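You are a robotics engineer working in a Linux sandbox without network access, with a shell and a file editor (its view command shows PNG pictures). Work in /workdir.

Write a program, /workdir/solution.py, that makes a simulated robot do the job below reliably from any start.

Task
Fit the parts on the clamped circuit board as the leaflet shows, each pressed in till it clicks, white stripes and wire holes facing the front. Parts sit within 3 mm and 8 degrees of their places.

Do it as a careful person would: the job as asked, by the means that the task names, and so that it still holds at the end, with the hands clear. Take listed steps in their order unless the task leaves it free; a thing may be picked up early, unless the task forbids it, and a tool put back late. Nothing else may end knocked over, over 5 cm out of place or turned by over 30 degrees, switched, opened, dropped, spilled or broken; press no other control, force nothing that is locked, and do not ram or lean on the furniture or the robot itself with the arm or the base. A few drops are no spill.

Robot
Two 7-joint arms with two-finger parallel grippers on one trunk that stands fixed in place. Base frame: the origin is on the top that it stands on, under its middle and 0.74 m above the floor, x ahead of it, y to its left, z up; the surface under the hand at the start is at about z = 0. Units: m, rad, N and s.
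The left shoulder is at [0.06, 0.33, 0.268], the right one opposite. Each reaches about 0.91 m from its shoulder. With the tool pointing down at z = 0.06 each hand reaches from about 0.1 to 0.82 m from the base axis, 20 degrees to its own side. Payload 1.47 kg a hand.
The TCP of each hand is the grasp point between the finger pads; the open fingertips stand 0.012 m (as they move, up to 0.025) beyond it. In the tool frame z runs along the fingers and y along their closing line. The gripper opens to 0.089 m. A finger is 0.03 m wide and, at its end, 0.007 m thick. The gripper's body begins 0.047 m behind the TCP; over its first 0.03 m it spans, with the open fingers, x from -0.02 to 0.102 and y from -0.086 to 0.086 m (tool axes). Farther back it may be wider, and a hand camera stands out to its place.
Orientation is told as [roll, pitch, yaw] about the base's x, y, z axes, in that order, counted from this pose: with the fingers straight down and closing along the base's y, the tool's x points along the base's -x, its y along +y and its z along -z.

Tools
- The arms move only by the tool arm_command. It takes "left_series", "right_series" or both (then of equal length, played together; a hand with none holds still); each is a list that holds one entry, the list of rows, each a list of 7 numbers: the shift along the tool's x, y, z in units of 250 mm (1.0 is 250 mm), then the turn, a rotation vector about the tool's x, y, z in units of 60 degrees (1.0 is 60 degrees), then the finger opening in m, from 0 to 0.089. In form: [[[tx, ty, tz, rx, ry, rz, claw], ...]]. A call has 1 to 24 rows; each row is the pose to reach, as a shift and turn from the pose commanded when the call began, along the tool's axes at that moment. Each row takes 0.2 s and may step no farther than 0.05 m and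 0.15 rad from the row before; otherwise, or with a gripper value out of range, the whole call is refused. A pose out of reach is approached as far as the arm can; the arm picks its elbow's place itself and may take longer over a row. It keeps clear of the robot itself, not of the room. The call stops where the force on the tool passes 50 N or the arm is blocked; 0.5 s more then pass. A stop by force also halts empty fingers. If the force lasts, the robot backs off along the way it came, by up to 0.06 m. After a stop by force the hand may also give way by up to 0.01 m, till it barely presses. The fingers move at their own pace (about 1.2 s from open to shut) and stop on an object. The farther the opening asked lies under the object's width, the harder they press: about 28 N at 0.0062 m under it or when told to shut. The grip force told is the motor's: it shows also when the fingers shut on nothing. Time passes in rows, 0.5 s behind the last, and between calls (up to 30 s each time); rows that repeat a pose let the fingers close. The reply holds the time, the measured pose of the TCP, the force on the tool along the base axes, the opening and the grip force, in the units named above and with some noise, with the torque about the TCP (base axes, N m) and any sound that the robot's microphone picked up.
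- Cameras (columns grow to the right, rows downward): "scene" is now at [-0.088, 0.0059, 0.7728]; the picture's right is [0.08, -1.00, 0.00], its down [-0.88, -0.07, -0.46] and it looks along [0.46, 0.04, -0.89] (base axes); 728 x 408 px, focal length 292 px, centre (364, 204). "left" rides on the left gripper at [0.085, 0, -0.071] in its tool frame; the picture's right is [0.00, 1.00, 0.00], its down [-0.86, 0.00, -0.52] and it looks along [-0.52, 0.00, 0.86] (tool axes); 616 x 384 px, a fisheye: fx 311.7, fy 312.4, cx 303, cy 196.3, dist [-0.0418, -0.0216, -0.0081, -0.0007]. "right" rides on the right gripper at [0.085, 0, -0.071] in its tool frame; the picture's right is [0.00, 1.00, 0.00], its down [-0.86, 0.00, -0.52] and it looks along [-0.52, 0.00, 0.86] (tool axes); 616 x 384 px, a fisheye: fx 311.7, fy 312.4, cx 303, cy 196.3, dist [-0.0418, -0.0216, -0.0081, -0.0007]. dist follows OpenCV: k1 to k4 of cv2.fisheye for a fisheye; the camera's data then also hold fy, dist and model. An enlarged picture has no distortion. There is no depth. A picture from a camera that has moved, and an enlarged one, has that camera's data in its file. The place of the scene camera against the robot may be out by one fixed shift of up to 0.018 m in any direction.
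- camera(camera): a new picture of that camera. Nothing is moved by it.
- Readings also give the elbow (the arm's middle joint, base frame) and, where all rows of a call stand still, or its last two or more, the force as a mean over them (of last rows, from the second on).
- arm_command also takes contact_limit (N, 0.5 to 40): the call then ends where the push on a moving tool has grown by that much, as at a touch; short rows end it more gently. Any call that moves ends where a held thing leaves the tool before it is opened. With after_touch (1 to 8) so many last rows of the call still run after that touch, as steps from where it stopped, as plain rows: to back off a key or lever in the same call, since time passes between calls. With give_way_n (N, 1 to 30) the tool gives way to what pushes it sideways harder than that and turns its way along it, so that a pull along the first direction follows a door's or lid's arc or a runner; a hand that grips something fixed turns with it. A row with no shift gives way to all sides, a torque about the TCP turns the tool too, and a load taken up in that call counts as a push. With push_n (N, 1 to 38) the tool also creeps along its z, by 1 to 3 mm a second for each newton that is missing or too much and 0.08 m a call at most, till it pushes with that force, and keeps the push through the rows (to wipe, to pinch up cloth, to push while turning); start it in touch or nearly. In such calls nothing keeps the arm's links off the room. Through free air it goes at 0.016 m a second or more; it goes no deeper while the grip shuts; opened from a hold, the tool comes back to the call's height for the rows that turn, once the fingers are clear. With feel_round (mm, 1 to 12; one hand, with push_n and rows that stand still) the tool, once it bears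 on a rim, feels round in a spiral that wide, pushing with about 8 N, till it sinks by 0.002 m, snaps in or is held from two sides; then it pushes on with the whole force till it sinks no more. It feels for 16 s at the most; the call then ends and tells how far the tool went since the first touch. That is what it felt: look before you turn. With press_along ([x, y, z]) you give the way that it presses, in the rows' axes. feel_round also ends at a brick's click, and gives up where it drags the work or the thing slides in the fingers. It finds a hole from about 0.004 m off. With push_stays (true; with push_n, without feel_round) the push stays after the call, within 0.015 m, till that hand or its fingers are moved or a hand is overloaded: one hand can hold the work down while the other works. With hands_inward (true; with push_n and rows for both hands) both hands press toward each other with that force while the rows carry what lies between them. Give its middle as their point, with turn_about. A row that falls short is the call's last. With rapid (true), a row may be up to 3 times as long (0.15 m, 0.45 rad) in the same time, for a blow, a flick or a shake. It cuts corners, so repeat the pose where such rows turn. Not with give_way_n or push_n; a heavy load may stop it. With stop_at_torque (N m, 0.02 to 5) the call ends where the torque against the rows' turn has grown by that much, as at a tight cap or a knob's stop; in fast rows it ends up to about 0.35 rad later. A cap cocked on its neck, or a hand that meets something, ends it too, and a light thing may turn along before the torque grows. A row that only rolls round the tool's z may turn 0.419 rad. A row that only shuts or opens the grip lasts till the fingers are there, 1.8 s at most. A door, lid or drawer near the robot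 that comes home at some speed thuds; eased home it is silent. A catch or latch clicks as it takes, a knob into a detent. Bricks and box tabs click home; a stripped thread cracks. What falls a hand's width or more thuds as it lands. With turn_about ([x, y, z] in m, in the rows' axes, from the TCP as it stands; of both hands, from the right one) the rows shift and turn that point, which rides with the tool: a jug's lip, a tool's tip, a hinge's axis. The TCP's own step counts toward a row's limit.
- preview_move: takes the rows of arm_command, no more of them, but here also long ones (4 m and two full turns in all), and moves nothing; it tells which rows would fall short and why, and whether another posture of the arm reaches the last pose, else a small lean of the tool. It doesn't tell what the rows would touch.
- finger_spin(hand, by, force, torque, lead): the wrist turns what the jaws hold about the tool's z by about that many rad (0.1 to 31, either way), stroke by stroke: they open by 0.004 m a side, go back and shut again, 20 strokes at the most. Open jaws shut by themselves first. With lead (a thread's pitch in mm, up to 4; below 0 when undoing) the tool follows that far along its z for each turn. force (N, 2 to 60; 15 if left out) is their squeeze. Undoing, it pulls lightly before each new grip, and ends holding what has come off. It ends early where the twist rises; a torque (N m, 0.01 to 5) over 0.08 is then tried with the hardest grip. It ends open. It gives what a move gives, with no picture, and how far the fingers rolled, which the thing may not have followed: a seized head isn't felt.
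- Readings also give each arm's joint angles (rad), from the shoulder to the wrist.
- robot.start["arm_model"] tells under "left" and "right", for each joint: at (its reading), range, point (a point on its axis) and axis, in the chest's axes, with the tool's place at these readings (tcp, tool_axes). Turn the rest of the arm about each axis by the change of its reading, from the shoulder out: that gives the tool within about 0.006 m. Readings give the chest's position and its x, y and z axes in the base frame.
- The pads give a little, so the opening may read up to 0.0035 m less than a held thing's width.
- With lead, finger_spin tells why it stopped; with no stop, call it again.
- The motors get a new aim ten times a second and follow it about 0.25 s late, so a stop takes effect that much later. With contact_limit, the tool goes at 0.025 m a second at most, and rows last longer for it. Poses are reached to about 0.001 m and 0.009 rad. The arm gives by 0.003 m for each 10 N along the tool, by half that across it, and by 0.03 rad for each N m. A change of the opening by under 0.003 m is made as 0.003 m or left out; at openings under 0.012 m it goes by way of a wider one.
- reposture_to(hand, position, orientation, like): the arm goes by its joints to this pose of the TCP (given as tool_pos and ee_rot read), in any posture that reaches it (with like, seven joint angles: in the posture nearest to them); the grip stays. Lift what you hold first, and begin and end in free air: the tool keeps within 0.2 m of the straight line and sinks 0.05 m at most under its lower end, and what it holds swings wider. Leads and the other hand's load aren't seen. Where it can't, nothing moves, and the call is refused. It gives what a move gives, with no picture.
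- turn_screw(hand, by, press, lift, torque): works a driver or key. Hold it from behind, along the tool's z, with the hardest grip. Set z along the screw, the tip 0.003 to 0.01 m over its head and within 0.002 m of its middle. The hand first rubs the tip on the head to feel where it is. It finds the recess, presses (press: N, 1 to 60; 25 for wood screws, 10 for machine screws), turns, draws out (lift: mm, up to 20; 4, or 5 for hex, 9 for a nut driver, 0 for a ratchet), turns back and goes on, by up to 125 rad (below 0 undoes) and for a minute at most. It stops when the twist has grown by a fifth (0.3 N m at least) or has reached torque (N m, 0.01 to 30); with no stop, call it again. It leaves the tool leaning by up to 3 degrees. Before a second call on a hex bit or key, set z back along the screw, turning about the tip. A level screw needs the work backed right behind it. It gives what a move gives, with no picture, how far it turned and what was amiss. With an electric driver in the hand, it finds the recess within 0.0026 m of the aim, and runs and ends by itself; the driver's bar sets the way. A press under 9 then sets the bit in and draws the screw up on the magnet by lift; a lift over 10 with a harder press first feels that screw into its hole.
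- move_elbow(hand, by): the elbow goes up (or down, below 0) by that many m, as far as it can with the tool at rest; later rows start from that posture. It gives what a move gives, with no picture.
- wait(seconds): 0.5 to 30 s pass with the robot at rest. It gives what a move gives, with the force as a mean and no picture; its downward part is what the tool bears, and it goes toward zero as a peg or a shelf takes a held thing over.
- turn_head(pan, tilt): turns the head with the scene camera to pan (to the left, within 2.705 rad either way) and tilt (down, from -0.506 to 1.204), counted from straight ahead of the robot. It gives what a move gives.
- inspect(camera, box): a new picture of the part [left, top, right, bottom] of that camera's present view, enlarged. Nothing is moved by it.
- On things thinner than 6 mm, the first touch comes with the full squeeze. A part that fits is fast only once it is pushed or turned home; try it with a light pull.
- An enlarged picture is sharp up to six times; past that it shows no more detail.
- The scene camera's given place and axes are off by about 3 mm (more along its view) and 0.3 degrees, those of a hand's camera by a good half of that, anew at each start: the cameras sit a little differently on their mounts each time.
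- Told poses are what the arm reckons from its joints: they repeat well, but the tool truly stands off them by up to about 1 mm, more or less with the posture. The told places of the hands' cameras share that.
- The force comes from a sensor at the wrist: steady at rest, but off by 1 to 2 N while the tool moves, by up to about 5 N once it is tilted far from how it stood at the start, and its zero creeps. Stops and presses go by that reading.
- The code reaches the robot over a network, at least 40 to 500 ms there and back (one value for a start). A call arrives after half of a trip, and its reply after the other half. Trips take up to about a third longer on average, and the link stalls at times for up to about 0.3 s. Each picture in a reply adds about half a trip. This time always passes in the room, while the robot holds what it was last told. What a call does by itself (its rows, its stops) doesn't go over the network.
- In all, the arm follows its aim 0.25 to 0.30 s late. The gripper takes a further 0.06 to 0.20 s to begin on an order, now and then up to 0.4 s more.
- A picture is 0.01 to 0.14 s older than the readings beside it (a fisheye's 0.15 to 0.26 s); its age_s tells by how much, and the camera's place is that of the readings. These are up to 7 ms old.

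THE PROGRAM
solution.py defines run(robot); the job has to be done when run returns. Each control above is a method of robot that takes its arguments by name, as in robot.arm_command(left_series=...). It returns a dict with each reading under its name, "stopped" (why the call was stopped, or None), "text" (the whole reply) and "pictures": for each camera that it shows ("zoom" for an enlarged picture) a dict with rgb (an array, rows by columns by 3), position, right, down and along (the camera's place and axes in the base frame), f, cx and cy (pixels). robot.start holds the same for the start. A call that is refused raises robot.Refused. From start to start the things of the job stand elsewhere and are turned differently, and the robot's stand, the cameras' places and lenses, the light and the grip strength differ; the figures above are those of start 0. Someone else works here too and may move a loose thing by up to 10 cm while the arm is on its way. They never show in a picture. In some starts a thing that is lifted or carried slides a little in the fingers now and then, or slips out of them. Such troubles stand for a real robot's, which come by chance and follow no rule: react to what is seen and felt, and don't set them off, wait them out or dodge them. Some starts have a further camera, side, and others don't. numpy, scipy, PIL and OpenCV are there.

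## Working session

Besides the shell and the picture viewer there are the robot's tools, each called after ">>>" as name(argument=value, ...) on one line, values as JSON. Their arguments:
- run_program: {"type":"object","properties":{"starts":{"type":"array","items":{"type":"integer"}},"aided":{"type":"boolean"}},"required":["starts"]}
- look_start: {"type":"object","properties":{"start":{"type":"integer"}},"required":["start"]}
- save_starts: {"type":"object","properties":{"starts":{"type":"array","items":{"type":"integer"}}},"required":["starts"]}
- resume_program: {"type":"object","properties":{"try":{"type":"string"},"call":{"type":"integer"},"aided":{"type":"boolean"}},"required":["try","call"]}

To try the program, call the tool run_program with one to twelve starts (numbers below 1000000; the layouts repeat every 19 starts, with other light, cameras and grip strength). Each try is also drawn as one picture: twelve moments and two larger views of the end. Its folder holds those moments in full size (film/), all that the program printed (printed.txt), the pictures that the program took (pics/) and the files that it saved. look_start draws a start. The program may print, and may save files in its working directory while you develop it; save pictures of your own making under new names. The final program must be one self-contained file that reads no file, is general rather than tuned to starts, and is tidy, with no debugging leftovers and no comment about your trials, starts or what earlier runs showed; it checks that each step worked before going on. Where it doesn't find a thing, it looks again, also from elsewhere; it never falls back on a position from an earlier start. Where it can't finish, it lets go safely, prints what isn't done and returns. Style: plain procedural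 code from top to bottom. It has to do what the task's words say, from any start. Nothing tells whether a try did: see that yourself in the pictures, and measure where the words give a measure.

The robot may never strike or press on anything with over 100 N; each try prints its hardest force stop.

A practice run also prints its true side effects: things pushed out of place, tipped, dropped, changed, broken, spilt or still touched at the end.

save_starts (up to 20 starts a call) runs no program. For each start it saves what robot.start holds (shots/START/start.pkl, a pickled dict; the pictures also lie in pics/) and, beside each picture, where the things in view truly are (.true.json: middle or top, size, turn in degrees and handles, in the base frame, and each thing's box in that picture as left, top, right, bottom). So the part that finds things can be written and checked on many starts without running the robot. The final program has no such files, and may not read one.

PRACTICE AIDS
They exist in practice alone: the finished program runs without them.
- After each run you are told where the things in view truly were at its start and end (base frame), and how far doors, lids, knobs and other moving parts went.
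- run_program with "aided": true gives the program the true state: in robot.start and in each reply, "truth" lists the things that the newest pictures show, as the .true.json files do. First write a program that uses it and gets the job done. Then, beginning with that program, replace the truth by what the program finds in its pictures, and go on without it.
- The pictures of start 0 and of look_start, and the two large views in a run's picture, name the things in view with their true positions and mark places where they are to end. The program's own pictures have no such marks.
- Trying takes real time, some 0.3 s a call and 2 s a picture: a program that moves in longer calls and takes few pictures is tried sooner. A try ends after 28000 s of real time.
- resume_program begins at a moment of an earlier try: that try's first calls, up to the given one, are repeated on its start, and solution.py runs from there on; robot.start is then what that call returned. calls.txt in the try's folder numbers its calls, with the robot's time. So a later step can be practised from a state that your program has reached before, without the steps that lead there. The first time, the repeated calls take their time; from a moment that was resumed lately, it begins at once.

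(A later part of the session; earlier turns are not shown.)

```bash
cd /workdir; cat src/f_survey.py
```

```text
# ---------------------------------------------------------------- surveying the table

TABLE = box((np.zeros(3), np.eye(3)), (-2000, -2000, -100), (2000, 2000, 0))
FIXTURE = [((-149, -70, 0), (149, 70, 9)), ((-115, -59, 0), (115, 59, 24)), ((-130, -49, 0), (130, 49, 24)),
           ((-130, -26, 0), (-111, 26, 28)), ((111, -26, 0), (130, 26, 28))]
BLOCK = (-100, -75, 0), (100, 75, 12)
CARTON = (-75, -110, 0), (75, 110, 120)
BIN = (-85, -60, 0), (85, 60, 75)
LEAFLET_LEAN = turn([0, 0.47, 0])
MAP_PITCH = 2.0
MAP_POSE = np.array([0.37, 0.0, 0.012]), np.eye(3)
MAP_HALF = np.array([380, 760])
LOOKOUTS = [(0.2, 0.55, 0.0), (0.45, 0.42, 0.0), (0.3, 0.1, np.pi)]


def standing(x, y, yaw=0.0):
    return np.array([x, y, 0.0]), turn(UP * yaw)


def fit_outline(maps, corners, guesses):
    """The pose on the table at which a convex shape covers the most weight in (view, weights) pairs."""
    def gain(spot):
        total = 0.0
        for view, weights in maps:
            mask = np.zeros(weights.shape, np.uint8)
            pixels = np.clip(project(view, place(standing(*spot), corners)), -1e4, 1e4)
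            cv2.fillConvexPoly(mask, cv2.convexHull(np.round(16 * pixels).astype(np.int32)), 1, shift=4)
            total += weights[mask > 0].sum()
        return total

    best, spot = max((gain(guess), guess) for guess in guesses)
    for step in (0.016, 0.008, 0.004, 0.002, 0.001):
        moves = step * np.vstack([np.diag([1, 1, 6]), -np.diag([1, 1, 6])])
        while (trial := max((gain(spot + move), tuple(spot + move)) for move in moves))[0] > best:
            best, spot = trial
    return standing(*spot), best


def grid_of(xs, ys, step=0.04):
    return list(itertools.product(np.arange(*xs, step), np.arange(*ys, step), [0.0]))


def find_furniture(view):
    """The board's rough pose, and boxes for the leaflet, the carton and the bin, from the scene camera."""
    seen = colours(view)
    (middle, _), _ = fit_outline([(view, seen["green"] - 0.3)], corners_of((-58, -115, 24), (58, 115, 24)),
                                 grid_of((0.15, 0.55), (-0.4, 0.4)))
    behind = middle[0] + 0.1, middle[0] + 0.45
    nearness = np.linspace(0, 1, len(seen["mat"]))[:, None]
    white = seen["plain"] * ramp(seen["light"], 0.1, 0.4)
    leaflet, _ = fit_outline([(view, (white - 1.5 * seen["mat"]) * nearness)],
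                             corners_of((0, -210, 0), (0, 210, 297)) @ LEAFLET_LEAN.T, grid_of(behind, (-0.4, 0.4)))
    boxes = [box((leaflet[0], leaflet[1] @ LEAFLET_LEAN), (-12, -216, -15), (130, 216, 302))]
    for colour, (low, high) in (("brown", CARTON), ("red", BIN)):
        pose, gain = fit_outline([(view, seen[colour] - 0.15 - 0.5 * seen["mat"])], corners_of(low, high),
                                 grid_of(behind, (-0.8, 0.8)))
        if gain > 100:
            boxes.append(box(pose, np.subtract(low, 6), np.add(high, 6)))
    return (middle + UP * BOARD_TOP, turn(-UP * np.pi / 2)), boxes


def fixture_boxes(board):
    return [box(shifted(board, -UP * board[0][2]), low, high) for low, high in FIXTURE]


def fitted_boxes(cell):
    return [part["box"] for part in cell["fitted"]]


def floor_under(cell, point):
    """Height of the table, the fixture or the block under a point."""
    column = point * (1, 1, 0) + np.outer(np.arange(25) * MM, UP)
    return column[box_distance(column, [TABLE] + cell["low"]) < 0.5 * MM, 2].max()


def find_blocks(views, board):
    """Boxes for the two pink kitting blocks, one on each side of the board."""
    maps = [(view, view["colours"]["pink"] - view["colours"]["mat"]) for view in views]
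    boxes = []
    for side in (1, -1):
        x, y = board[0][0], board[0][1] + 0.3 * side
        near = [(view, weights) for view, weights in maps if in_picture(view, project(view, [x, y, 0]), -100)]
        pose, gain = fit_outline(near, corners_of(*BLOCK), grid_of((x - 0.1, x + 0.11), (y - 0.1, y + 0.11), 0.05))
        if gain > 1000:
            boxes.append(box(pose, *BLOCK))
    return boxes


def robot_balls(cell):
    """Rows of (x, y, z, radius) that cover the whole robot as it stands."""
    arms = [body_balls(cell, hand, joints_of(cell, hand)) for hand in HANDS]
    return np.vstack([np.column_stack([middles[0], radii]) for middles, radii in arms] + [trunk_balls(cell)])


def map_points():
    x, y = np.meshgrid(*(np.arange(-half, half + 1, MAP_PITCH) for half in MAP_HALF))
    return place(MAP_POSE, np.stack([x, y, 0 * x], -1) * MM)


def table_map(cell, view):
    """Layers over the map of the table: how well this view shows each place, and what it shows there."""
    points = map_points()
    pixels = project(view, points)
    ahead, below = (points - view["at"]) @ view["axes"][:, 2], (points - view["at"]) @ view["axes"][:, 1]
    clear = in_picture(view, pixels) & (ahead > 0) & (below < 0.5 * ahead)
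    rays = unit(points[clear] - view["at"])
    leaflet, *containers = cell["tall"]
    free = ~meets_boxes(view["at"], points[clear], [leaflet] + grown(containers, 0.012) + grown(fitted_boxes(cell), 0.004))
    free &= ~meets_balls(view["at"], points[clear], view["robot"])
    fixture = np.zeros_like(clear)
    fixture[clear] = meets_boxes(view["at"], points[clear], grown(fixture_boxes(cell["board"]), 0.003))
    weight = np.zeros(clear.shape, np.float32)
    weight[clear] = free * rays[:, 2] ** 16
    seen = {name: sample(layer.astype(np.float32), pixels) for name, layer in view["colours"].items()}
    vivid = np.maximum(seen["orange"] + seen["yellow"], seen["blue"])
    odd = np.where(fixture, vivid, np.maximum(1 - seen["mat"] - seen["rosy"], vivid))
    layers = [1 + 0 * odd, odd, seen["mat"], seen["orange"], seen["yellow"], seen["blue"], seen["light"]]
    return np.array(layers) * weight


def fixture_changes(cell, view):
    """Over the map of the table: where the scene camera shows something on the fixture that was not there at first."""
    points = map_points() + 0.018 * UP
    first, pixels = cell["bare fixture"], project(view, points)
    near = box_distance(points * (1, 1, 0), fixture_boxes(cell["board"])[:1]) < 0.015
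    near[near] = ~meets_boxes(view["at"], points[near], grown(fitted_boxes(cell), 0.005))
    change = sample(shades(view, 1.5), pixels) - sample(shades(first, 1.5), project(first, points))
    return near * ramp(np.linalg.norm(change - np.median(change[near], 0), axis=2), 0.15, 0.35)


def find_spots(cell, views, changes):
    """The places where something lies on the table, each with a box round it and its looks."""
    weight, *layers = sum(table_map(cell, view) for view in views)
    odd, mat, *looks = np.array(layers) / (weight + 1e-4)
    table = np.zeros(odd.shape, np.uint8)
    patches = cv2.morphologyEx((mat > 0.6).astype(np.uint8), cv2.MORPH_OPEN, np.ones((15, 15), np.uint8))
    cv2.fillConvexPoly(table, cv2.convexHull(cv2.findNonZero(patches)), 1)
    for hand in HANDS:
        table[np.linalg.norm((map_points() - cell["arm"][hand]["points"][0])[..., :2], axis=2) < 0.078] = 0
    odd = np.maximum(odd * cv2.erode(table, np.ones((7, 7), np.uint8)), changes)
    solid = cv2.morphologyEx((odd > 0.55).astype(np.uint8), cv2.MORPH_OPEN, np.ones((3, 3), np.uint8))
    heat = cv2.GaussianBlur(odd * solid, (0, 0), 3.5)
    rows, columns = np.nonzero(solid)
    cells = np.column_stack([columns, rows]) * MAP_PITCH - MAP_HALF
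    heat, spots = heat[rows, columns], []
    while len(heat) and heat.max() > 0.15:
        away = np.linalg.norm(cells - cells[heat.argmax()], axis=1)
        own = (away < 24) & (heat > 0)
        middle, sides, angle = cv2.minAreaRect(cells[own].astype(np.float32))
        pose = standing(*(MAP_POSE[0][:2] + np.array(middle) * MM), np.radians(angle))
        half, floor = np.array(sides) / 2 + 1, floor_under(cell, pose[0])
        spots.append({"point": pose[0] + UP * (floor + 0.012), "kind": None, "strength": heat.max(), "tried": set(),
                      "box": box(pose, (*-half, 0), (*half, floor / MM + min(36, min(sides) + 10))),
                      "looks": [np.sqrt(own.sum()) * MAP_PITCH] + [layer[rows[own], columns[own]].mean() for layer in looks]})
        heat[away < 27] = 0
    debug("map", odd, weight, spots)
    return spots


def look_round(cell):
    """Pictures of the whole table from both hands; each round takes them from other places."""
    turns = cell["rounds"]
    cell["rounds"] += 1
    aside = 0.05 * min(turns, 1) * np.array([np.cos(2.4 * turns), np.sin(2.4 * turns), 0])
    views = []
    for hand in HANDS:
        set_fingers(cell, hand, OPEN)
        for x, y, heading in LOOKOUTS:
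            point = np.array([x, y * SIDE[hand], 0]) + aside
            poses = [aim_pose(point, heading + change, 0.35, 0.42) for change in (0, 0.6, -0.6, 1.2, -1.2)]
            if any(go_to(cell, hand, [pose]) for pose in poses):
                views.append(dict(look(cell, hand, point, 0.4), robot=robot_balls(cell)))
    return views


def view_scene(cell):
    """The board's rough pose and an enlarged picture of the fixture; with both arms out of view, renews the furniture."""
    in_clear = all([park(cell, hand) for hand in HANDS])
    rest(cell)
    picture = cell["robot"].camera(camera="scene")["pictures"]["scene"]
    whole = as_view(picture, picture["position"] + cell["scene error"], None)
    board, furniture = find_furniture(whole)
    if in_clear or not cell["rounds"]:
        cell["tall"] = furniture
    return board, as_view(enlarged(cell, "scene", project(whole, board[0]), 0.21 * whole["f"]), whole["at"], None)


def survey(cell, views, changes):
    """Renew the places of the blocks and of the loose things; a thing that has stayed in its place stays known."""
    for view in views:
        view["colours"] = colours(view)
    cell["blocks"] = find_blocks(views, cell["board"])
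    cell["low"] = fixture_boxes(cell["board"]) + cell["blocks"]
    earlier, cell["loose"] = cell["loose"], []
    for spot in find_spots(cell, views, changes):
        same = [thing for thing in earlier if np.linalg.norm((thing["point"] - spot["point"])[:2]) < 0.014]
        if not same:
            cell["loose"].append(dict(spot, fresh=bool(earlier)))
        elif same[0]["kind"] is None:
            cell["loose"].append(dict(spot, tried=same[0]["tried"]))
        elif not any(thing is same[0] for thing in cell["loose"]):
            cell["loose"].append(same[0])


def survey_again(cell):
    fixture = view_scene(cell)[1]
    survey(cell, look_round(cell), fixture_changes(cell, fixture))
    cell["stale"] = False


def measure_board(cell):
    """The board's pose from its solder rings, or None."""
    for heading, hand in itertools.product((np.pi, 2.2, -2.2), HANDS[::-1]):
        if go_to(cell, hand, [aim_pose(cell["board"][0], heading, 0.2, 0.24)]):
            view, board = look(cell, hand, cell["board"][0], 0.13), cell["board"]
            for reach, yaws in ((40, np.radians(np.arange(-6, 6.1, 0.5))), (3, (0,))):
                board, count = fit_board(view, board, *find_rings(view, board, HOLES, reach, yaws), (0, 0, 0.3, 0))
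            debug("board", board[0], count)
            if count >= 12:
                return board
    return None


def learn_cell(cell):
    """Find the furniture, the board and the loose things, and calibrate the cameras; False without a board."""
    note(cell, cell["robot"].turn_head(pan=0.0, tilt=1.1))
    cell["board"], fixture = view_scene(cell)
    views = look_round(cell)
    for hand in HANDS:
        own = [view for view in views if view["camera"] == hand]
        if own:
            cell["mat"][hand], cell["mount"][hand] = np.median([view["mat"] for view in own], 0), find_mount(own)
        for view in own:
            view.update(at=place(view["tool"], cell["mount"][hand]), mat=mat_tone(view["rgb"], cell["mat"][hand]))
    board = measure_board(cell)
    if board is None:
        return False
    error = (board[0] - cell["board"][0]) * (1, 1, 0)
    cell["tall"] = [(middle + error, axes, half) for middle, axes, half in cell["tall"]]
    cell["board"], cell["scene error"], cell["bare fixture"] = board, error, dict(fixture, at=fixture["at"] + error)
    survey(cell, views, 0)
    debug("cell", {h: ((m - CAMERA_AT) / MM).round(1) for h, m in cell["mount"].items()}, error / MM, [(m - a[:, 0] * (h[0] - .012)) for m, a, h in cell["tall"][:1]])
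    return True
```

```bash
cd /workdir; grep -n '"tall"' src/*.py; cat src/h_grasp.py
```

```text
src/e_move.py:23:    return cell["tall"] + cell["low"] + [thing["box"] for thing in cell["loose"] + cell["fitted"] if thing is not but]
src/e_move.py:130:    arm, now, boxes = cell["arm"][hand], joints_of(cell, hand), obstacles(cell) + grown(cell["tall"], 0.015)
src/f_survey.py:109:    leaflet, *containers = cell["tall"]
src/f_survey.py:186:        cell["tall"] = furniture
src/f_survey.py:241:    cell["tall"] = [(middle + error, axes, half) for middle, axes, half in cell["tall"]]
src/f_survey.py:244:    debug("cell", {h: ((m - CAMERA_AT) / MM).round(1) for h, m in cell["mount"].items()}, error / MM, [(m - a[:, 0] * (h[0] - .012)) for m, a, h in cell["tall"][:1]])
src/g_find.py:36:    return not (meets_boxes(eye, around, grown(cell["tall"], -0.012)) | meets_balls(eye, around, trunk)).any()
src/g_find.py:41:    plans, roomy = [], dict(cell, tall=grown(cell["tall"], 0.012))
src/g_find.py:135:        doubt += 3 * (box_distance(spot["point"], cell["tall"]) < 0.02 or spot["point"][0] < 0.04)
src/h_grasp.py:405:    merit = np.minimum(box_distance(points, obstacles(cell) + grown(cell["tall"], 0.08)), 0.065)
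src/i_fit.py:196:            "tall": [box(standing(0, 0), (520, -400, 0), (800, 400, 270))],


# ---------------------------------------------------------------- taking hold of a part
# A part is taken by its "top" (ready to be fitted), by its "foot" (to be passed to the other hand),
# or "anyhow" (to be laid down where there is more room).

FINGER_HALF = 0.016
HOVER = 0.045
LEAST_AREA = 12
ROCKINGS = [0.14 * np.array([1, 2, 3, 2, 1, 0, -1, -2, -3, -2, -1, 0] * 2),
            *(side * 0.115 * np.array([1, 2, 3, 4, 3, 2, 1, 0] * 2) for side in (1, -1))]


def finger_points(widths, margin):
    """For each width, points in the room that the fingers sweep, counted from the middle between their tips."""
    x, side, share, level = np.array(list(itertools.product(np.linspace(-1, 1, 9), (1, -1), (0, 0.5, 1), range(5)))).T
    back, thickness = np.array([(0, 7), (5, 8), (11, 13), (22, 13), (35, 14)])[level.astype(int)].T * MM
    y = side * (np.asarray(widths)[:, None] / 2 + MM + share * (margin + thickness - MM))
    return np.stack(np.broadcast_arrays(x * FINGER_HALF, y, -back), -1)


def pinch(model, axes, tips):
    """For fingertip places in a part's frame: those places centred on what the pads meet, its widths and areas (mm2).

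    Pins bear a pad only with their ends.
    """
    faces = model["faces"]
    bearing = np.where(faces[:, 7] == PAINTS.index("pin"), LEAST_AREA * (abs(axes[2, 1]) > 0.95), faces[:, 6])
    x, y, z = (faces[:, :3] @ axes).T
    spots = tips @ axes
    inside = np.minimum(0.015 - np.abs(x - spots[:, :1]), spots[:, 2:] - MM - z)
    ends = [np.where(inside > -1.5 * MM, side * y, -1).max(1) for side in (1, -1)]
    areas = [((inside > 1.5 * MM) & (side * y > end[:, None] - 0.6 * MM)) @ bearing for side, end in zip((1, -1), ends)]
    spots[:, 1] = (ends[0] - ends[1]) / 2
    return spots @ axes.T, ends[0] + ends[1], np.minimum(*areas)


def tip_places(kind, role, axes):
    """Fingertip places to try, in the part's frame, and a bonus for the deeper and more central ones."""
    model = MODELS[kind]
    if role == "top":
        heights = np.arange(max(0.008, model["top"] - 0.022), model["top"] - 0.006, MM)
        return np.outer(heights, UP), 30 * (model["top"] - heights)
    if role == "foot":
        depths = np.arange(0, 14, 0.5) * MM
        return UP * FOOT[kind] * MM + FINGER_HALF * axes[:, 0] + np.outer(depths, axes[:, 2]), 30 * depths
    across, depths = np.array(list(itertools.product(np.arange(-21, 22, 3), np.arange(-14, 13, 1.5)))).T * MM
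    tips = UP * model["top"] / 2 + np.outer(across, axes[:, 0]) + np.outer(depths, axes[:, 2])
    return tips, 15 * depths - 1500 * across ** 2


def grasp_attitudes(model, pose, role):
    """Ways of turning the hand to a part, as the tool's axes in the part's frame, each with its merit."""
    level = np.arctan2(pose[1][2, 0], -pose[1][2, 1])
    rolls = [turn(UP * roll) for roll in (level + np.arange(24) * np.pi / 12 if model["round"] else np.arange(4) * np.pi / 2)]
    from_top = np.array([[0, 1, 0], [1, 0, 0], [0, 0, -1]])
    if role == "top":
        return [(roll @ from_top, 1) for roll in rolls]
    if role == "foot":
        return [(roll @ turn([slant - np.pi / 2, 0, 0]) @ from_top, 1 - 2.5 * abs(slant))
                for roll in rolls for slant in (0, -0.2, 0.2)]
    angles = np.arange(32) * np.pi / 16
    across = [(roll @ turn([angle, 0, 0]) @ from_top, 1.5 * abs(np.sin(angle)))
              for roll in rolls for angle in (angles[::2] if model["round"] else angles)]
    return across + [(turn(UP * (angle + level * model["round"])) @ turn([0, way, 0]) @ from_top, -0.7)
                     for angle in angles for way in (np.pi / 2, -np.pi / 2)]


def grasp_options(cell, thing, role):
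    """The best grasp that is clear of the surroundings, for each way of turning the hand to the part."""
    model, pose = MODELS[thing["kind"]], thing["pose"]
    near = [other for other in obstacles(cell, thing) if box_distance(thing["point"], [other]) < 0.08]
    options = []
    for axes, merit in grasp_attitudes(model, pose, role):
        rotation = pose[1] @ axes
        tilt = np.arccos(np.clip(-rotation[2, 2], -1, 1))
        if tilt > (1.2 if role == "anyhow" else 0.9):
            continue
        tips, bonus = tip_places(thing["kind"], role, axes)
        tips, widths, areas = pinch(model, axes, tips)
        tips = place(pose, tips)
        centres = tips - np.outer(finger_reach(widths.clip(0)), rotation[:, 2])
        firm = (areas >= LEAST_AREA) & (column_gap(cell, centres, rotation) > 0.001 + cell["shyness"] / 3)
        tips, centres, widths = tips[firm], centres[firm], widths[firm]
        merits = merit + np.minimum(areas[firm] / 100, 1) + bonus[firm] - tilt ** 2
        for place_tried, axes_tried in cell["attempted"]:
            merits -= (np.linalg.norm(tips - place_tried, axis=1) < 0.012) * (np.linalg.norm(rotation - axes_tried) < 0.25)
        found = []
        for margin in (0.007, 0.0035) if firm.any() else ():
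            points = tips[:, None] + finger_points(widths, margin) @ rotation.T
            gaps = box_distance(points, near).min(1)
            rated = merits + 60 * margin + 120 * np.minimum(gaps, 0.005)
            rated[(gaps < 1.2 * MM) | (points[..., 2].min(1) < 1.3 * MM)] = -np.inf
            k = rated.argmax()
            found.append({"merit": rated[k], "tool": (centres[k], rotation), "tips": tips[k], "width": widths[k],
                          "opening": widths[k] + 2 * margin, "role": role})
        options += sorted((option for option in found if option["merit"] > -np.inf), key=lambda option: -option["merit"])[:1]
    return options


def block_holding(cell, thing):
    """The kitting block in which a pin of an upright part sticks, or None."""
    pins = place(thing["pose"], np.array([(x, y, -PIN_LENGTH / 2) for x, y in SHAPES[thing["kind"]][1]]) * MM)
    for block in cell["blocks"]:
        if thing["pose"][1][2, 2] > 0.9 and box_distance(pins, [block]).min() < 1.5 * MM:
            return block
    return None


def rocked(tool, point, angle):
    """A tool pose tipped round a point toward one of its fingers."""
    rotation = turn(angle * unit(np.cross(tool[1][:, 1], UP)))
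    return point + rotation @ (tool[0] - point), rotation @ tool[1]


def holding_ways(cell, hand, thing, pulling):
    """Postures and poses for pressing shut fingertips on the block that holds a part, clear of the other arm's posture."""
    middle, axes, half = block_holding(cell, thing)
    grid = itertools.product(np.linspace(-0.08, 0.08, 7), np.linspace(-0.055, 0.055, 5), [half[2]])
    points = place((middle, axes), list(grid))
    away = np.linalg.norm(points - thing["pose"][0], axis=1)
    usable = (away > 0.055) & (box_distance(points, [other["box"] for other in cell["loose"]]) > 0.025)
    shut, shoulder = dict(cell, width={**cell["width"], hand: 0}), cell["arm"][hand]["points"][0]
    for point in points[usable][np.argsort(away[usable] + 0.5 * np.linalg.norm(points[usable] - shoulder, axis=1))][:12]:
        homeward = unit((shoulder - point) * (1, 1, 0))
        for aside, lean, roll in itertools.product((0, -0.5, 0.5, -1.1, 1.1), (0.6, 0.95), (0, np.pi)):
            rotation = axes_from(UP, -UP * np.cos(lean) - turn(UP * aside) @ homeward * np.sin(lean)) @ turn(UP * roll)
            tool = backed_off((point + UP * FINGER_HALF * np.sin(lean), rotation), finger_reach(0))
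            found = find_posture(shut, hand, [shifted(tool, 0.04 * UP), tool], pulling)
            if found and found[0] < 3 and clearance(shut, hand, found[1], [], pulling)[0] > 0.025:
                yield found[1], tool


def taking_pose(held):
    """For a part held by its foot: the other hand's pose in the holder's tool frame, and the width and area it would hold."""
    model, crossed = MODELS[held["kind"]], np.array([[0, 0, 1], [0, -1, 0], [1, 0, 0]])
    tips = np.array([-FINGER_HALF - 0.002, 0, place(held["pose"], UP * (model["top"] - 0.005))[2]])
    _, widths, areas = pinch(model, held["pose"][1].T @ crossed, place(invert(held["pose"]), tips[None]))
    width = np.clip(widths[0], 0.01, 0.05)
    return backed_off((tips, crossed), finger_reach(width)), width, areas[0]


def over_seat(held, seat, height):
    """The tool pose that puts a held part so high over its seat."""
    return compose(shifted(seat, height * UP), invert(held["pose"]))


def choose_front(held):
    """The choke fits both ways round: count as its front the side that is easier for the hand."""
    if held["kind"] == "ring choke" and held["pose"][1][0, 1] > 0:
        held["pose"] = rolled(held["pose"], np.pi)


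def way_to_seat(held, seat):
    return [over_seat(held, seat, height) for height in (0.065, 0.005)]


def can_reach_seat(cell, hand, thing, option):
    """Whether the hand that has the part in the end, if one hand takes it so, could bring it to its seat."""
    held = {"kind": thing["kind"], "pose": compose(invert(option["tool"]), thing["pose"])}
    if option["role"] == "foot":
        hand, held = OTHER[hand], dict(held, pose=compose(invert(taking_pose(held)[0]), held["pose"]))
    choose_front(held)
    laden = dict(cell, holds={hand: held, OTHER[hand]: None}, width=dict.fromkeys(HANDS, option["width"]))
    return find_posture(laden, hand, way_to_seat(held, cell["seat"])) is not None


def plan_grasp(cell, thing, roles):
    """The best grasp in one of the roles, with the hand that can make it; or None.

    A part that sticks in a block is taken across its width, with room to rock it to both sides or at least to one.
    """
    stuck = block_holding(cell, thing) is not None
    options = [option for role in roles for option in grasp_options(cell, thing, role)]
    if stuck:
        options = [dict(option, rocking=rocking, merit=option["merit"] + 100 * option["width"] + np.ptp(rocking))
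                   for option in options if abs(option["tool"][1][2, 1]) < 0.1 for rocking in ROCKINGS]
    plans = []
    for option in sorted(options, key=lambda option: -option["merit"])[:120]:
        if plans and option["merit"] < max(plan["merit"] for plan in plans):
            break
        way = [backed_off(option["tool"], HOVER), option["tool"]]
        if stuck:
            way += [rocked(option["tool"], thing["pose"][0], end(option["rocking"])) for end in (min, max)]
        for hand in HANDS:
            trial = dict(cell, width={**cell["width"], hand: option["opening"]})
            found = find_posture(trial, hand, way)
            if found and (not stuck or any(holding_ways(trial, OTHER[hand], thing, found[1]))):
                cost = 0.3 * found[0] + 0.05 * is_parked(cell, hand) + 0.3 * abs(thing["point"][1] - 0.3 * SIDE[hand])
                if option["role"] != "anyhow" and not can_reach_seat(cell, hand, thing, option):
                    cost += 1.5
                plans.append(dict(option, hand=hand, way=way, merit=option["merit"] - cost))
    return max(plans, key=lambda plan: plan["merit"], default=None)


def stiffness(axes, shift, twist):
    """A hold for refine: so stiff along and about each of three axes."""
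    zero = np.zeros((3, 3))
    return np.block([[axes @ np.diag(shift) @ axes.T, zero], [zero, 1e-4 * axes @ np.diag(twist) @ axes.T]])


def squared_up(model, pose, width):
    """A part's pose in the tool frame once the pads have turned its faces to them and pushed it to the middle."""
    closing = pose[1][1].copy()
    if model["round"] and abs(closing[2]) < 0.7:
        closing[2] = 0
    else:
        closing[np.abs(closing) < np.abs(closing).max()] = 0
    rotation = turn(np.cross(pose[1] @ unit(closing), [0, 1, 0])) @ pose[1]
    pose = place(pose, model["middle"]) - rotation @ model["middle"], rotation
    centred, widths, _ = pinch(model, rotation.T, place(invert(pose), [UP * finger_reach(width)]))
    return shifted(pose, -place(pose, centred[0]) * (0, 1, 0) * (widths[0] > 0))


def grip(cell, hand, kind, pose, width):
    """Shut the fingers on the part at a pose; True if they come to rest at its width."""
    in_hand = squared_up(MODELS[kind], compose(invert(tool_pose(cell, hand)), pose), width)
    reached = set_fingers(cell, hand, 0)
    cell["holds"][hand] = {"kind": kind, "pose": in_hand}
    debug("grip", hand, kind, round(width, 4), reached, cell["reading"][hand + "_grasp_force"])
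    return width - 0.004 < reached < width + 0.0025


def still_holds(cell, hand):
    """Whether the part is still between the fingers; if not, the table has to be surveyed again."""
    if cell["holds"][hand] and cell["width"][hand] < 0.004:
        debug("LOST", hand, cell["holds"][hand]["kind"], tool_pose(cell, hand)[0])
        cell["holds"][hand], cell["stale"] = None, True
    return cell["holds"][hand] is not None


def let_go(cell, hand, opening):
    set_fingers(cell, hand, min(opening, OPEN))
    cell["holds"][hand] = None
    withdraw(cell, hand, HOVER)


def hold_down(cell, hand, thing):
    """Press on the block that holds a part, and keep pressing; True if the hand bears on it."""
    set_fingers(cell, hand, 0)
    for joints, tool in itertools.islice(holding_ways(cell, hand, thing, joints_of(cell, OTHER[hand])), 6):
        if travel(cell, hand, joints, shifted(tool, 0.04 * UP)):
            slide(cell, hand, shifted(tool, 0.003 * UP))
            command(cell, hand, np.zeros((3, 6)), push_n=30, press_along=(-UP @ tool[1]).tolist(), push_stays=True)
            return wrench(cell, hand)[0, 2] > 10
    return False


def pull_out(cell, thing, plan):
    """Rock a part out of its block, gripping it anew each round, while the other hand holds the block down.

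    True if the part is free and in the hand.
    """
    hand, pose, tool = plan["hand"], thing["pose"], tool_pose(cell, plan["hand"])
    unloaded, free = wrench(cell, hand), False
    room = plan["tips"][2] - FINGER_HALF * abs(tool[1][2, 0]) - pose[0][2]
    deep = shifted(tool, -UP * np.clip(room - 0.003, 0, 0.008))
    pressed = hold_down(cell, OTHER[hand], thing)
    for pull in np.minimum(3 + np.arange(20 if pressed else 0), 7) * MM:
        set_fingers(cell, hand, plan["width"] + 0.008)
        if slide(cell, hand, deep, step=0.005, contact_limit=12)["stopped"]:
            break
        if not grip(cell, hand, thing["kind"], shifted(pose, -0.003 * UP), plan["width"]):
            break
        command(cell, hand, [row_between(deep, shifted(rocked(deep, pose[0], angle), (pull + 0.25 * MM * k) * UP))
                             for k, angle in enumerate(plan["rocking"])])
        debug("rocked", wrench(cell, hand) - unloaded, cell["width"], cell["reading"]["stopped"])
        free = cell["width"][hand] > 0.004 and (np.linalg.norm(wrench(cell, hand) - unloaded, axis=1) < (1.2, 0.08)).all()
        if free:
            lift(cell, hand, 0.02)
            break
    if not free:
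        set_fingers(cell, hand, plan["opening"])
    if not is_parked(cell, OTHER[hand]):
        withdraw(cell, OTHER[hand], HOVER)
        park(cell, OTHER[hand])
    return free


def pick(cell, thing, plan):
    """Take a part as planned, after a last look at it, and lift it; True if the hand holds it and nothing else."""
    hand, model = plan["hand"], MODELS[thing["kind"]]
    grasp = compose(invert(thing["pose"]), plan["tool"])
    cell["attempted"].append((plan["tips"], plan["tool"][1]))
    set_fingers(cell, hand, plan["opening"])
    if not go_to(cell, hand, plan["way"]):
        return False
    view, unloaded = look(cell, hand, thing["point"], 0.04), wrench(cell, hand)
    on_its_floor = stiffness(np.eye(3), (0.2, 0.2, 300), (300, 300, 30))
    score, pose = best_fit(model, [thing["pose"]], [view], (2.5, 1.2, 0.6), on_its_floor)
    debug("last look", model, thing["pose"], pose, score, view)
    if score < 0.3 * LEAST_EVIDENCE:
        cell["unseen"].append(thing["point"])
        return False
    tool = shifted(plan["tool"], (compose(pose, grasp)[0] - plan["tool"][0]) * (1, 1, 0))
    if not close_in(cell, hand, tool, HOVER - 0.01):
        return False
    if pull_out(cell, thing, plan) if "rocking" in plan else grip(cell, hand, thing["kind"], pose, plan["width"]):
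        lift(cell, hand, 0.06)
        debug("load", wrench(cell, hand) - unloaded)
        if (unloaded - wrench(cell, hand))[0, 2] < 1.4 or box_distance(thing["point"], cell["blocks"]) > 0.025:
            forget(cell, thing)
            return still_holds(cell, hand)
        slide(cell, hand, tool, step=0.005, contact_limit=8)
        cell["stale"] = True
    let_go(cell, hand, max(plan["opening"], cell["width"][hand] + 0.006))
    return False


def roll_clear(cell, thing):
    """Roll a lying can toward its freer side, under a light press of the shut fingertips; True if that was done."""
    model, axis = MODELS[thing["kind"]], thing["pose"][1][:, 2]
    if not model["round"] or abs(axis[2]) > 0.5:
        return False
    skin = place(thing["pose"], model["faces"][::4, :3])
    around = [(middle, axes, half) for middle, axes, half in obstacles(cell, thing)
              if middle[2] + np.abs(axes[2]) @ half > skin[:, 2].min() + 0.004]
    stroke = max((way * unit(np.cross(axis, UP)) for way in (0.024, -0.024)),
                 key=lambda stroke: np.quantile(box_distance(skin + stroke / 2, around), 0.05))
    tips, shut = thing["point"] + UP * model["high"][0], dict(cell, width=dict.fromkeys(HANDS, 0))
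    nearer_first = sorted(HANDS, key=lambda hand: -SIDE[hand] * tips[1])
    for roll, hand in itertools.product(np.array([0, 2, 1, 3]) * np.pi / 2, nearer_first):
        rotation = axes_from(stroke, -UP) @ turn(UP * roll)
        fingers = place((tips, rotation), finger_points([0], 0)[0])
        tool = backed_off((tips, rotation), finger_reach(0))
        way = [shifted(tool, HOVER * UP), tool, shifted(tool, stroke)]
        if box_distance(np.vstack([fingers, fingers + stroke]), around).min() > MM and find_posture(shut, hand, way):
            set_fingers(cell, hand, 0)
            if go_to(cell, hand, way):
                slide(cell, hand, shifted(tool, 0.01 * UP))
                slide(cell, hand, shifted(tool, -0.01 * UP), step=0.002, contact_limit=3)
                command(cell, hand, np.outer(np.arange(1, 9) / 8, row_between(tool, way[2])), push_n=5)
                debug("dragged", hand, stroke, (tool_pose(cell, hand)[0] - way[2][0]) / MM, wrench(cell, hand)[0])
                lift(cell, hand, HOVER)
                thing["point"] = thing["point"] + stroke / 2
                return True
    return False


def make_room(cell, thing):
    """For a part that can't be taken: find out what lies beside it, else pick up such a neighbour, else roll the part.

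    False if none of this is possible.
    """
    beside = [other for other in cell["loose"]
              if other is not thing and np.linalg.norm(other["point"] - thing["point"]) < 0.06]
    unknown = [other for other in beside if not other["kind"]]
    for spot in unknown:
        likeliest = min(cell["to fit"], key=lambda kind: unlikeness(spot, kind))
        score, pose, kind = examine(cell, likeliest, spot["point"][None], SURE_EVIDENCE)
        forget(cell, spot)
        if score > SURE_EVIDENCE:
            enter(cell, kind, pose)
    if unknown:
        return True
    plans = ((other, plan_grasp(cell, other, ("anyhow",))) for other in beside)
    return any(plan and pick(cell, other, plan) for other, plan in plans) or roll_clear(cell, thing)


def pose_in_fingers(kind, pose, view):
    """The pose that a hand's picture shows for a held part, which may have slid, skewed or rolled from a pose."""
    model, axes = MODELS[kind], view["tool"][1]
    middle, by_top = place(pose, model["middle"]), abs(axes[:, 2] @ pose[1][:, 2]) > 0.7
    shift = (0.6, 10, 0.6) if by_top else (1.5, 10, 1.5)
    hold = stiffness(axes, shift, (3 if model["round"] and not by_top else 300, 3, 300))
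    score, fitted = best_fit(model, [pose], [view], (1.5, 0.8, 0.5), hold)
    slips = [compose((middle + axes @ (x, 0, z), turn(angle * axes[:, 1])), shifted(pose, -middle))
             for x, z, angle in itertools.product((-0.003, 0, 0.003), np.arange(-9, 7, 3) * MM, (-0.25, 0, 0.25))]
    slipped = best_fit(model, slips, [view], (2, 1, 0.5), hold)
    debug("slipped", round(score), round(slipped[0]))
    if slipped[0] > score + 6:
        score, fitted = slipped
    skews = [compose((middle, turn(angle * axes[:, axis])), shifted(fitted, -middle))
             for axis in (0, 2) for angle in (-0.15, 0.15)]
    skewed = best_fit(model, skews, [view], (2, 1, 0.5), stiffness(axes, shift, (3, 3, 3)))
    debug("skewed", round(score), round(skewed[0]))
    if skewed[0] > score + 15:
        score, fitted = skewed
    if by_top or model["round"]:
        others = [np.pi] if by_top else np.arange(1, 12) * np.pi / 6
        same, other = (best_fit(model, [rolled(fitted, roll) for roll in rolls], [view], (1, 0.5), hold)
                       for rolls in ([0], others))
        debug("rolled", round(same[0]), round(other[0]))
        only_lettering_differs = kind == "film capacitor"
        if other[0] > max(score, same[0]) + (0 if only_lettering_differs else 10):
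            score, fitted = other
    debug("in hand", model, pose, fitted, score, view)
    return fitted


def look_in_hand(cell, hand, also=None):
    """Measure how the part sits in the fingers. Returns the picture, which may show a further point; None if it is gone."""
    held = cell["holds"][hand]
    middle = place(compose(tool_pose(cell, hand), held["pose"]), MODELS[held["kind"]]["middle"])
    view = look(cell, hand, middle if also is None else (middle + also) / 2, 0.036 if also is None else 0.048)
    if not still_holds(cell, hand):
        return None
    held["pose"] = compose(invert(view["tool"]), pose_in_fingers(held["kind"], compose(view["tool"], held["pose"]), view))
    return view


def free_places(cell, hand):
    """Places on the mat with room all round and well within reach; near ones that were not used before come first."""
    points = np.array(list(itertools.product(np.arange(0.18, 0.56, 0.02), np.arange(-0.56, 0.57, 0.02), [0.005])))
    merit = np.minimum(box_distance(points, obstacles(cell) + grown(cell["tall"], 0.08)), 0.065)
    merit -= 0.04 * np.linalg.norm(points - tool_pose(cell, hand)[0], axis=1)
    for arm in cell["arm"].values():
        reach = np.linalg.norm((points - arm["points"][0])[:, :2], axis=1)
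        merit -= 0.5 * np.maximum(0, 0.27 - reach) + 0.1 * np.maximum(0, reach - 0.7)
    for used, _ in cell["attempted"][-3:]:
        merit -= 0.02 * (np.linalg.norm(points - used, axis=1) < 0.06)
    return points[np.argsort(-merit)[:150:3]] * (1, 1, 0)


def resting_lean(held):
    """How far to lean the tool about its closing line for a held part to rest on a side, or on four pins."""
    rotation = held["pose"][1]
    if MODELS[held["kind"]]["round"]:
        sides = [np.cross(rotation[:, 2], [0, 1, 0]) if abs(rotation[1, 2]) < 0.5 else UP]
    else:
        sides = [side for side in rotation.T[:2] if abs(side[1]) < 0.5]
    sides += [-side for side in sides]
    if len(SHAPES[held["kind"]][1]) == 4 and abs(rotation[1, 2]) < 0.5:
        sides.append(-rotation[:, 2])
    return np.clip(min((np.arctan2(side[0], side[2]) for side in sides), key=abs), -0.8, 0.8)


def put_down(cell, hand):
    """Lay what a hand holds on a free place, as nearly flat as the grasp allows, and let go."""
    if not still_holds(cell, hand):
        return
    held = cell["holds"][hand]
    model, lean = MODELS[held["kind"]], resting_lean(held)
    width = cell["width"][hand]
    solid = np.vstack([place(held["pose"], model["corners"]), finger_points([width], 0)[0] + UP * finger_reach(width)])
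    for point in free_places(cell, hand):
        plans = []
        for heading in np.arange(8) * np.pi / 4:
            rotation = turn(UP * heading) @ TOOL_DOWN @ turn([0, -lean, 0])
            aside = rotation @ place(held["pose"], model["middle"]) * (1, 1, 0)
            tool = point - aside - UP * (solid @ rotation[2]).min(), rotation
            found = find_posture(cell, hand, [shifted(tool, 0.05 * UP), shifted(tool, 0.002 * UP)])
            if found:
                plans.append((found[0], tool))
        tool = min(plans, key=lambda plan: plan[0])[1] if plans else None
        if tool and go_to(cell, hand, [shifted(tool, 0.05 * UP), shifted(tool, 0.002 * UP)]):
            slide(cell, hand, shifted(tool, 0.012 * UP))
            slide(cell, hand, shifted(tool, -0.003 * UP), step=0.003, contact_limit=4)
            cell["loose"].append(dict(as_thing(held["kind"], compose(tool, held["pose"])), point=point + 0.012 * UP))
            break
    else:
        tool = tool_pose(cell, hand)
        slide(cell, hand, shifted(tool, -UP * tool[0][2]), step=0.01, contact_limit=4)
        cell["stale"] = True
    debug("put down", hand, tool[0])
    let_go(cell, hand, width + 0.014)
```

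```bash
cd /workdir; cat src/d_arms.py; ls runs/057_start144 | head -100; ls runs/057_start144/pics | wc -l
```

```text
# ---------------------------------------------------------------- arm model

OPEN = 0.089
CAMERA_AT = np.array([0.085, 0.0, -0.071])
CAMERA_AXES = axes_from(np.array([0.0, 1.0, 0.0]), [-0.519, 0.0, 0.855])
PARK = np.array([-1.45, -0.45, 0.0, 2.5, 0.0, 1.1, -1.0])
SEEDS = np.array([[swing, 0.0, 0.0, 2.2, 0.0, 1.0, roll] for swing in (-0.4, 1.0) for roll in (-2.4, 0.0, 2.4)]
                 + [[0.5 - lean, -0.5, lean, 2.4, 0.5 * lean, 1.2, roll] for lean in (-1, 1) for roll in (-2.6, 2.6)])


def finger_reach(width):
    """How far the fingertips stand beyond the TCP; they swing on 55 mm links."""
    return np.sqrt(0.055 ** 2 - (width / 2 - 0.009) ** 2) - 0.030


def read_arm(start, hand):
    model = start["arm_model"][hand]
    chest = np.array(start["chest position"]), np.array(start["chest axes"]).T
    axes = unit(np.array(model["axis"]) @ chest[1].T)
    cross = np.cross(np.eye(3), axes[:, None])
    tool_axes = Rotation.from_matrix(np.array(model["tool_axes"]).T).as_matrix()
    return {"at": np.array(model["at"]), "range": np.array(model["range"]).T, "points": place(chest, model["point"]),
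            "axes": axes, "cross": cross, "tool": compose(chest, (np.array(model["tcp"]), tool_axes))}


def forward(arm, joints):
    """Tool positions, tool axes, joint points and joint axes for rows of joint angles."""
    change = np.atleast_2d(joints) - arm["at"]
    rotation, shift = np.eye(3)[None], np.zeros((len(change), 3))
    points, axes = np.zeros((2, len(change), 7, 3))
    for j, cross in enumerate(arm["cross"]):
        points[:, j] = rotation @ arm["points"][j] + shift
        axes[:, j] = rotation @ arm["axes"][j]
        angle = change[:, j, None, None]
        rotation = rotation @ (np.eye(3) + np.sin(angle) * cross + (1 - np.cos(angle)) * (cross @ cross))
        shift = points[:, j] - rotation @ arm["points"][j]
    return rotation @ arm["tool"][0] + shift, rotation @ arm["tool"][1], points, axes


def inverse(arm, pose, joints, easing=35):
    """Joint angles for a pose from each row of seeds, and which of them reach it."""
    joints = np.array(np.atleast_2d(joints), float)
    low, high = arm["range"]
    for step in range(easing + 12):
        position, rotation, points, axes = forward(arm, joints)
        error = np.hstack([pose[0] - position, 0.3 * turn_between(rotation, pose[1])])
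        motion = np.concatenate([np.cross(axes, position[:, None] - points), 0.3 * axes], 2)
        jacobian = motion.transpose(0, 2, 1)
        ease = np.zeros_like(joints)
        if step < easing:
            ease = np.maximum(0, low + 0.5 - joints) - np.maximum(0, joints - high + 0.5)
            ease -= joints * [0, 0, 0.15, 0, 0.03, 0, 0]
        rest = error[..., None] - jacobian @ ease[..., None]
        change = ease + (motion @ np.linalg.solve(jacobian @ motion + 1e-4 * np.eye(6), rest))[..., 0]
        change *= np.minimum(1, 0.4 / (np.abs(change).max(1, keepdims=True) + 1e-9))
        joints = np.clip(joints + change, low, high)
    return joints, np.linalg.norm(error, axis=1) < 0.5 * MM


def joint_room(arm, joints):
    return np.minimum(joints - arm["range"][0], arm["range"][1] - joints).min(-1)


def hand_balls(width, holding, tips):
    """Rows of (x, y, z, radius) in the tool frame that cover the hand; with tips, also its fingertips and their load."""
    tip, half = finger_reach(width), width / 2
    balls = [(0.091, 0, -0.081, 0.022), (0.062, 0, -0.104, 0.014), (-0.038, 0, -0.098, 0.022),
             (0, 0, -0.13, 0.047), (0, 0, -0.175, 0.047), (0, 0, -0.22, 0.052), (0, 0, -0.265, 0.05)]
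    for side in (1, -1):
        balls += [(0, side * 0.022, -0.067, 0.028), (0, side * 0.018, -0.1, 0.036),
                  (0, side * (half + 0.012), tip - 0.048, 0.015), (0, side * (0.8 * half + 0.034), tip - 0.075, 0.016)]
        if tips:
            balls += [(x, side * (half + 0.005), tip - z, 0.009) for x in (-0.009, 0.009) for z in (0.007, 0.025)]
    if tips and holding:
        balls.append((0, 0, 0.026, 0.024))
    return np.array(balls)


def body_balls(cell, hand, joints, tips=True):
    """Middles and radii of the balls that cover an arm and its hand."""
    position, rotation, points, _ = forward(cell["arm"][hand], joints)
    balls = hand_balls(cell["width"][hand], cell["holds"][hand], tips)
    shoulder, elbow, wrist = points[:, 1], points[:, 3], points[:, 5]
    links = [shoulder + (points[:, 2] - shoulder) * k for k in (0, 0.35, 0.7)]
    links += [elbow + (wrist - elbow) * k for k in (0, 0.3, 0.55, 0.8, 1)]
    middles = np.concatenate([np.stack(links, 1), position[:, None] + balls[:, :3] @ rotation.transpose(0, 2, 1)], 1)
    return middles, np.concatenate([[0.11, 0.085, 0.07, 0.1, 0.075, 0.06, 0.07, 0.075], balls[:, 3]])


def trunk_balls(cell):
    """Rows of (x, y, z, radius) that cover the two arm columns and the camera mast with its foot and its drive."""
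    balls = [(-0.02 - 0.06 * z, 0, z, 0.05) for z in np.arange(0, 0.85, 0.05)]
    balls += [(-0.015, 0, 0, 0.075), (0.02, 0, 0.093, 0.036), (0.05, 0, 0.093, 0.036)]
    for hand in HANDS:
        x, y, _ = cell["arm"][hand]["points"][0]
        balls += [(x, y, z, 0.058) for z in np.arange(0.03, 0.25, 0.04)] + [(x, y, -0.005, 0.068)]
    return np.array(balls)


def column_gap(cell, positions, rotations):
    """For tool poses, the gap to the room round the columns, out of which the robot keeps its fingers as if wide open."""
    tips = positions[:, None] + corners_of((-15, -52, -30), (15, 52, 12)) @ np.swapaxes(rotations, -1, -2)
    middles = np.array([arm["points"][0][:2] + (0.017, 0) for arm in cell["arm"].values()])
    return np.linalg.norm(tips[:, :, None, :2] - middles, axis=-1).min((1, 2)) - 0.069


def clearance(cell, hand, joints, boxes, other_joints=None, tips=True):
    """Least gap of an arm to the table, the boxes and the rest of the robot, for each posture."""
    middles, radii = body_balls(cell, hand, joints, tips)
    middles, radii = middles[:, 3:], radii[3:]
    gap = (np.minimum(box_distance(middles, boxes), middles[..., 2]) - radii).min(1)
    other_joints = joints_of(cell, OTHER[hand]) if other_joints is None else other_joints
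    others, other_radii = body_balls(cell, OTHER[hand], other_joints)
    trunk = trunk_balls(cell)
    needed = radii[:, None] + np.concatenate([other_radii, trunk[:, 3]])
    needed[:, :3] += 0.025 + cell["shyness"]
    needed[:, -len(trunk):] += cell["shyness"]
    needed[:5, -len(trunk):] -= np.where(trunk[:, 1] == 0, 0.01, 0.08)
    apart = np.linalg.norm(middles[:, :, None] - np.vstack([others[0], trunk[:, :3]]), axis=-1) - needed
    return np.min([gap, apart.min((1, 2)), column_gap(cell, *forward(cell["arm"][hand], joints)[:2])], 0)


def joints_of(cell, hand):
    return np.array(cell["reading"][hand + "_joint angles"])


def tool_pose(cell, hand):
    reading = cell["reading"]
    rotation = Rotation.from_euler("xyz", reading[hand + "_ee_rot"]).as_matrix() @ TOOL_DOWN
    return np.array(reading[hand + "_tool_pos"]), rotation


def find_posture(cell, hand, poses, other_joints=PARK):
    """The best free posture for the first pose from which the arm can go on to the others.

    In the later poses the fingertips may be close to things. Returns (cost, joint angles), or None.
    """
    arm = cell["arm"][hand]
    now = joints_of(cell, hand)
    joints, good = inverse(arm, poses[0], np.vstack([SEEDS, now]))
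    joints = joints[good]
    if not len(joints):
        return None
    room, following = joint_room(arm, joints), joints
    boxes = obstacles(cell)
    good = clearance(cell, hand, joints, boxes, other_joints) > 0.004
    for pose in poses[1:]:
        following, reached = inverse(arm, pose, following, easing=0)
        room = np.minimum(room, joint_room(arm, following))
        good &= reached & (clearance(cell, hand, following, boxes, other_joints, tips=False) > -0.002)
    stretch = np.maximum(0, 1.0 - following[:, 3])
    cost = (6 * np.maximum(0, 0.3 - room) + 0.4 * np.abs(joints[:, 2]) + 0.2 * np.abs(joints[:, 4]) + stretch
            + np.maximum(0, 0.2 - joints[:, 5]) + 0.06 * np.abs(joints - now).max(1))
    for failed in cell["failed"][hand]:
        cost += 5 * (np.abs(joints - failed).max(1) < 0.3)
    cost[~good | (room < 0.06) | (stretch > 0.4) | (joints[:, 1] < -1.3) | (joints[:, 3] > 2.8)] = np.inf
    best = np.argmin(cost)
    return (cost[best], joints[best]) if np.isfinite(cost[best]) else None
calls.txt
cell0.pkl
cell1.pkl
cell10.pkl
cell2.pkl
cell3.pkl
cell4.pkl
cell5.pkl
cell6.pkl
cell7.pkl
cell8.pkl
cell9.pkl
d001_map.jpg
d002_examine.jpg
d002_examine.pkl
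d003_lastlook.jpg
d003_lastlook.pkl
d004_examine.jpg
d004_examine.pkl
d005_lastlook.jpg
d005_lastlook.pkl
d006_inhand.jpg
d006_inhand.pkl
d007_inhand.jpg
d007_inhand.pkl
d008_examine.jpg
d008_examine.pkl
d009_lastlook.jpg
d009_lastlook.pkl
d010_inhand.jpg
d010_inhand.pkl
d011_inhand.jpg
d011_inhand.pkl
d012_examine.jpg
d012_examine.pkl
d013_lastlook.jpg
d013_lastlook.pkl
d014_inhand.jpg
d014_inhand.pkl
d015_inhand.jpg
d015_inhand.pkl
d016_inhand.jpg
d016_inhand.pkl
d017_examine.jpg
d017_examine.pkl
d018_lastlook.jpg
d018_lastlook.pkl
d019_examine.jpg
d019_examine.pkl
d020_lastlook.jpg
d020_lastlook.pkl
d021_examine.jpg
d021_examine.pkl
d022_lastlook.jpg
d022_lastlook.pkl
d023_inhand.jpg
d023_inhand.pkl
d024_inhand.jpg
d024_inhand.pkl
d025_examine.jpg
d025_examine.pkl
d026_lastlook.jpg
d026_lastlook.pkl
d027_inhand.jpg
d027_inhand.pkl
d028_inhand.jpg
d028_inhand.pkl
d029_examine.jpg
d029_examine.pkl
d030_lastlook.jpg
d030_lastlook.pkl
d031_examine.jpg
d031_examine.pkl
d032_lastlook.jpg
d032_lastlook.pkl
d033_map.jpg
d034_examine.jpg
d034_examine.pkl
d035_lastlook.jpg
d035_lastlook.pkl
d036_map.jpg
d037_examine.jpg
d037_examine.pkl
d038_lastlook.jpg
d038_lastlook.pkl
d039_inhand.jpg
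d039_inhand.pkl
d040_inhand.jpg
d040_inhand.pkl
d041_inhand.jpg
d041_inhand.pkl
d042_examine.jpg
d042_examine.pkl
d043_examine.jpg
d043_examine.pkl
d044_examine.jpg
d044_examine.pkl
d045_lastlook.jpg
d045_lastlook.pkl
d046_examine.jpg
260
```

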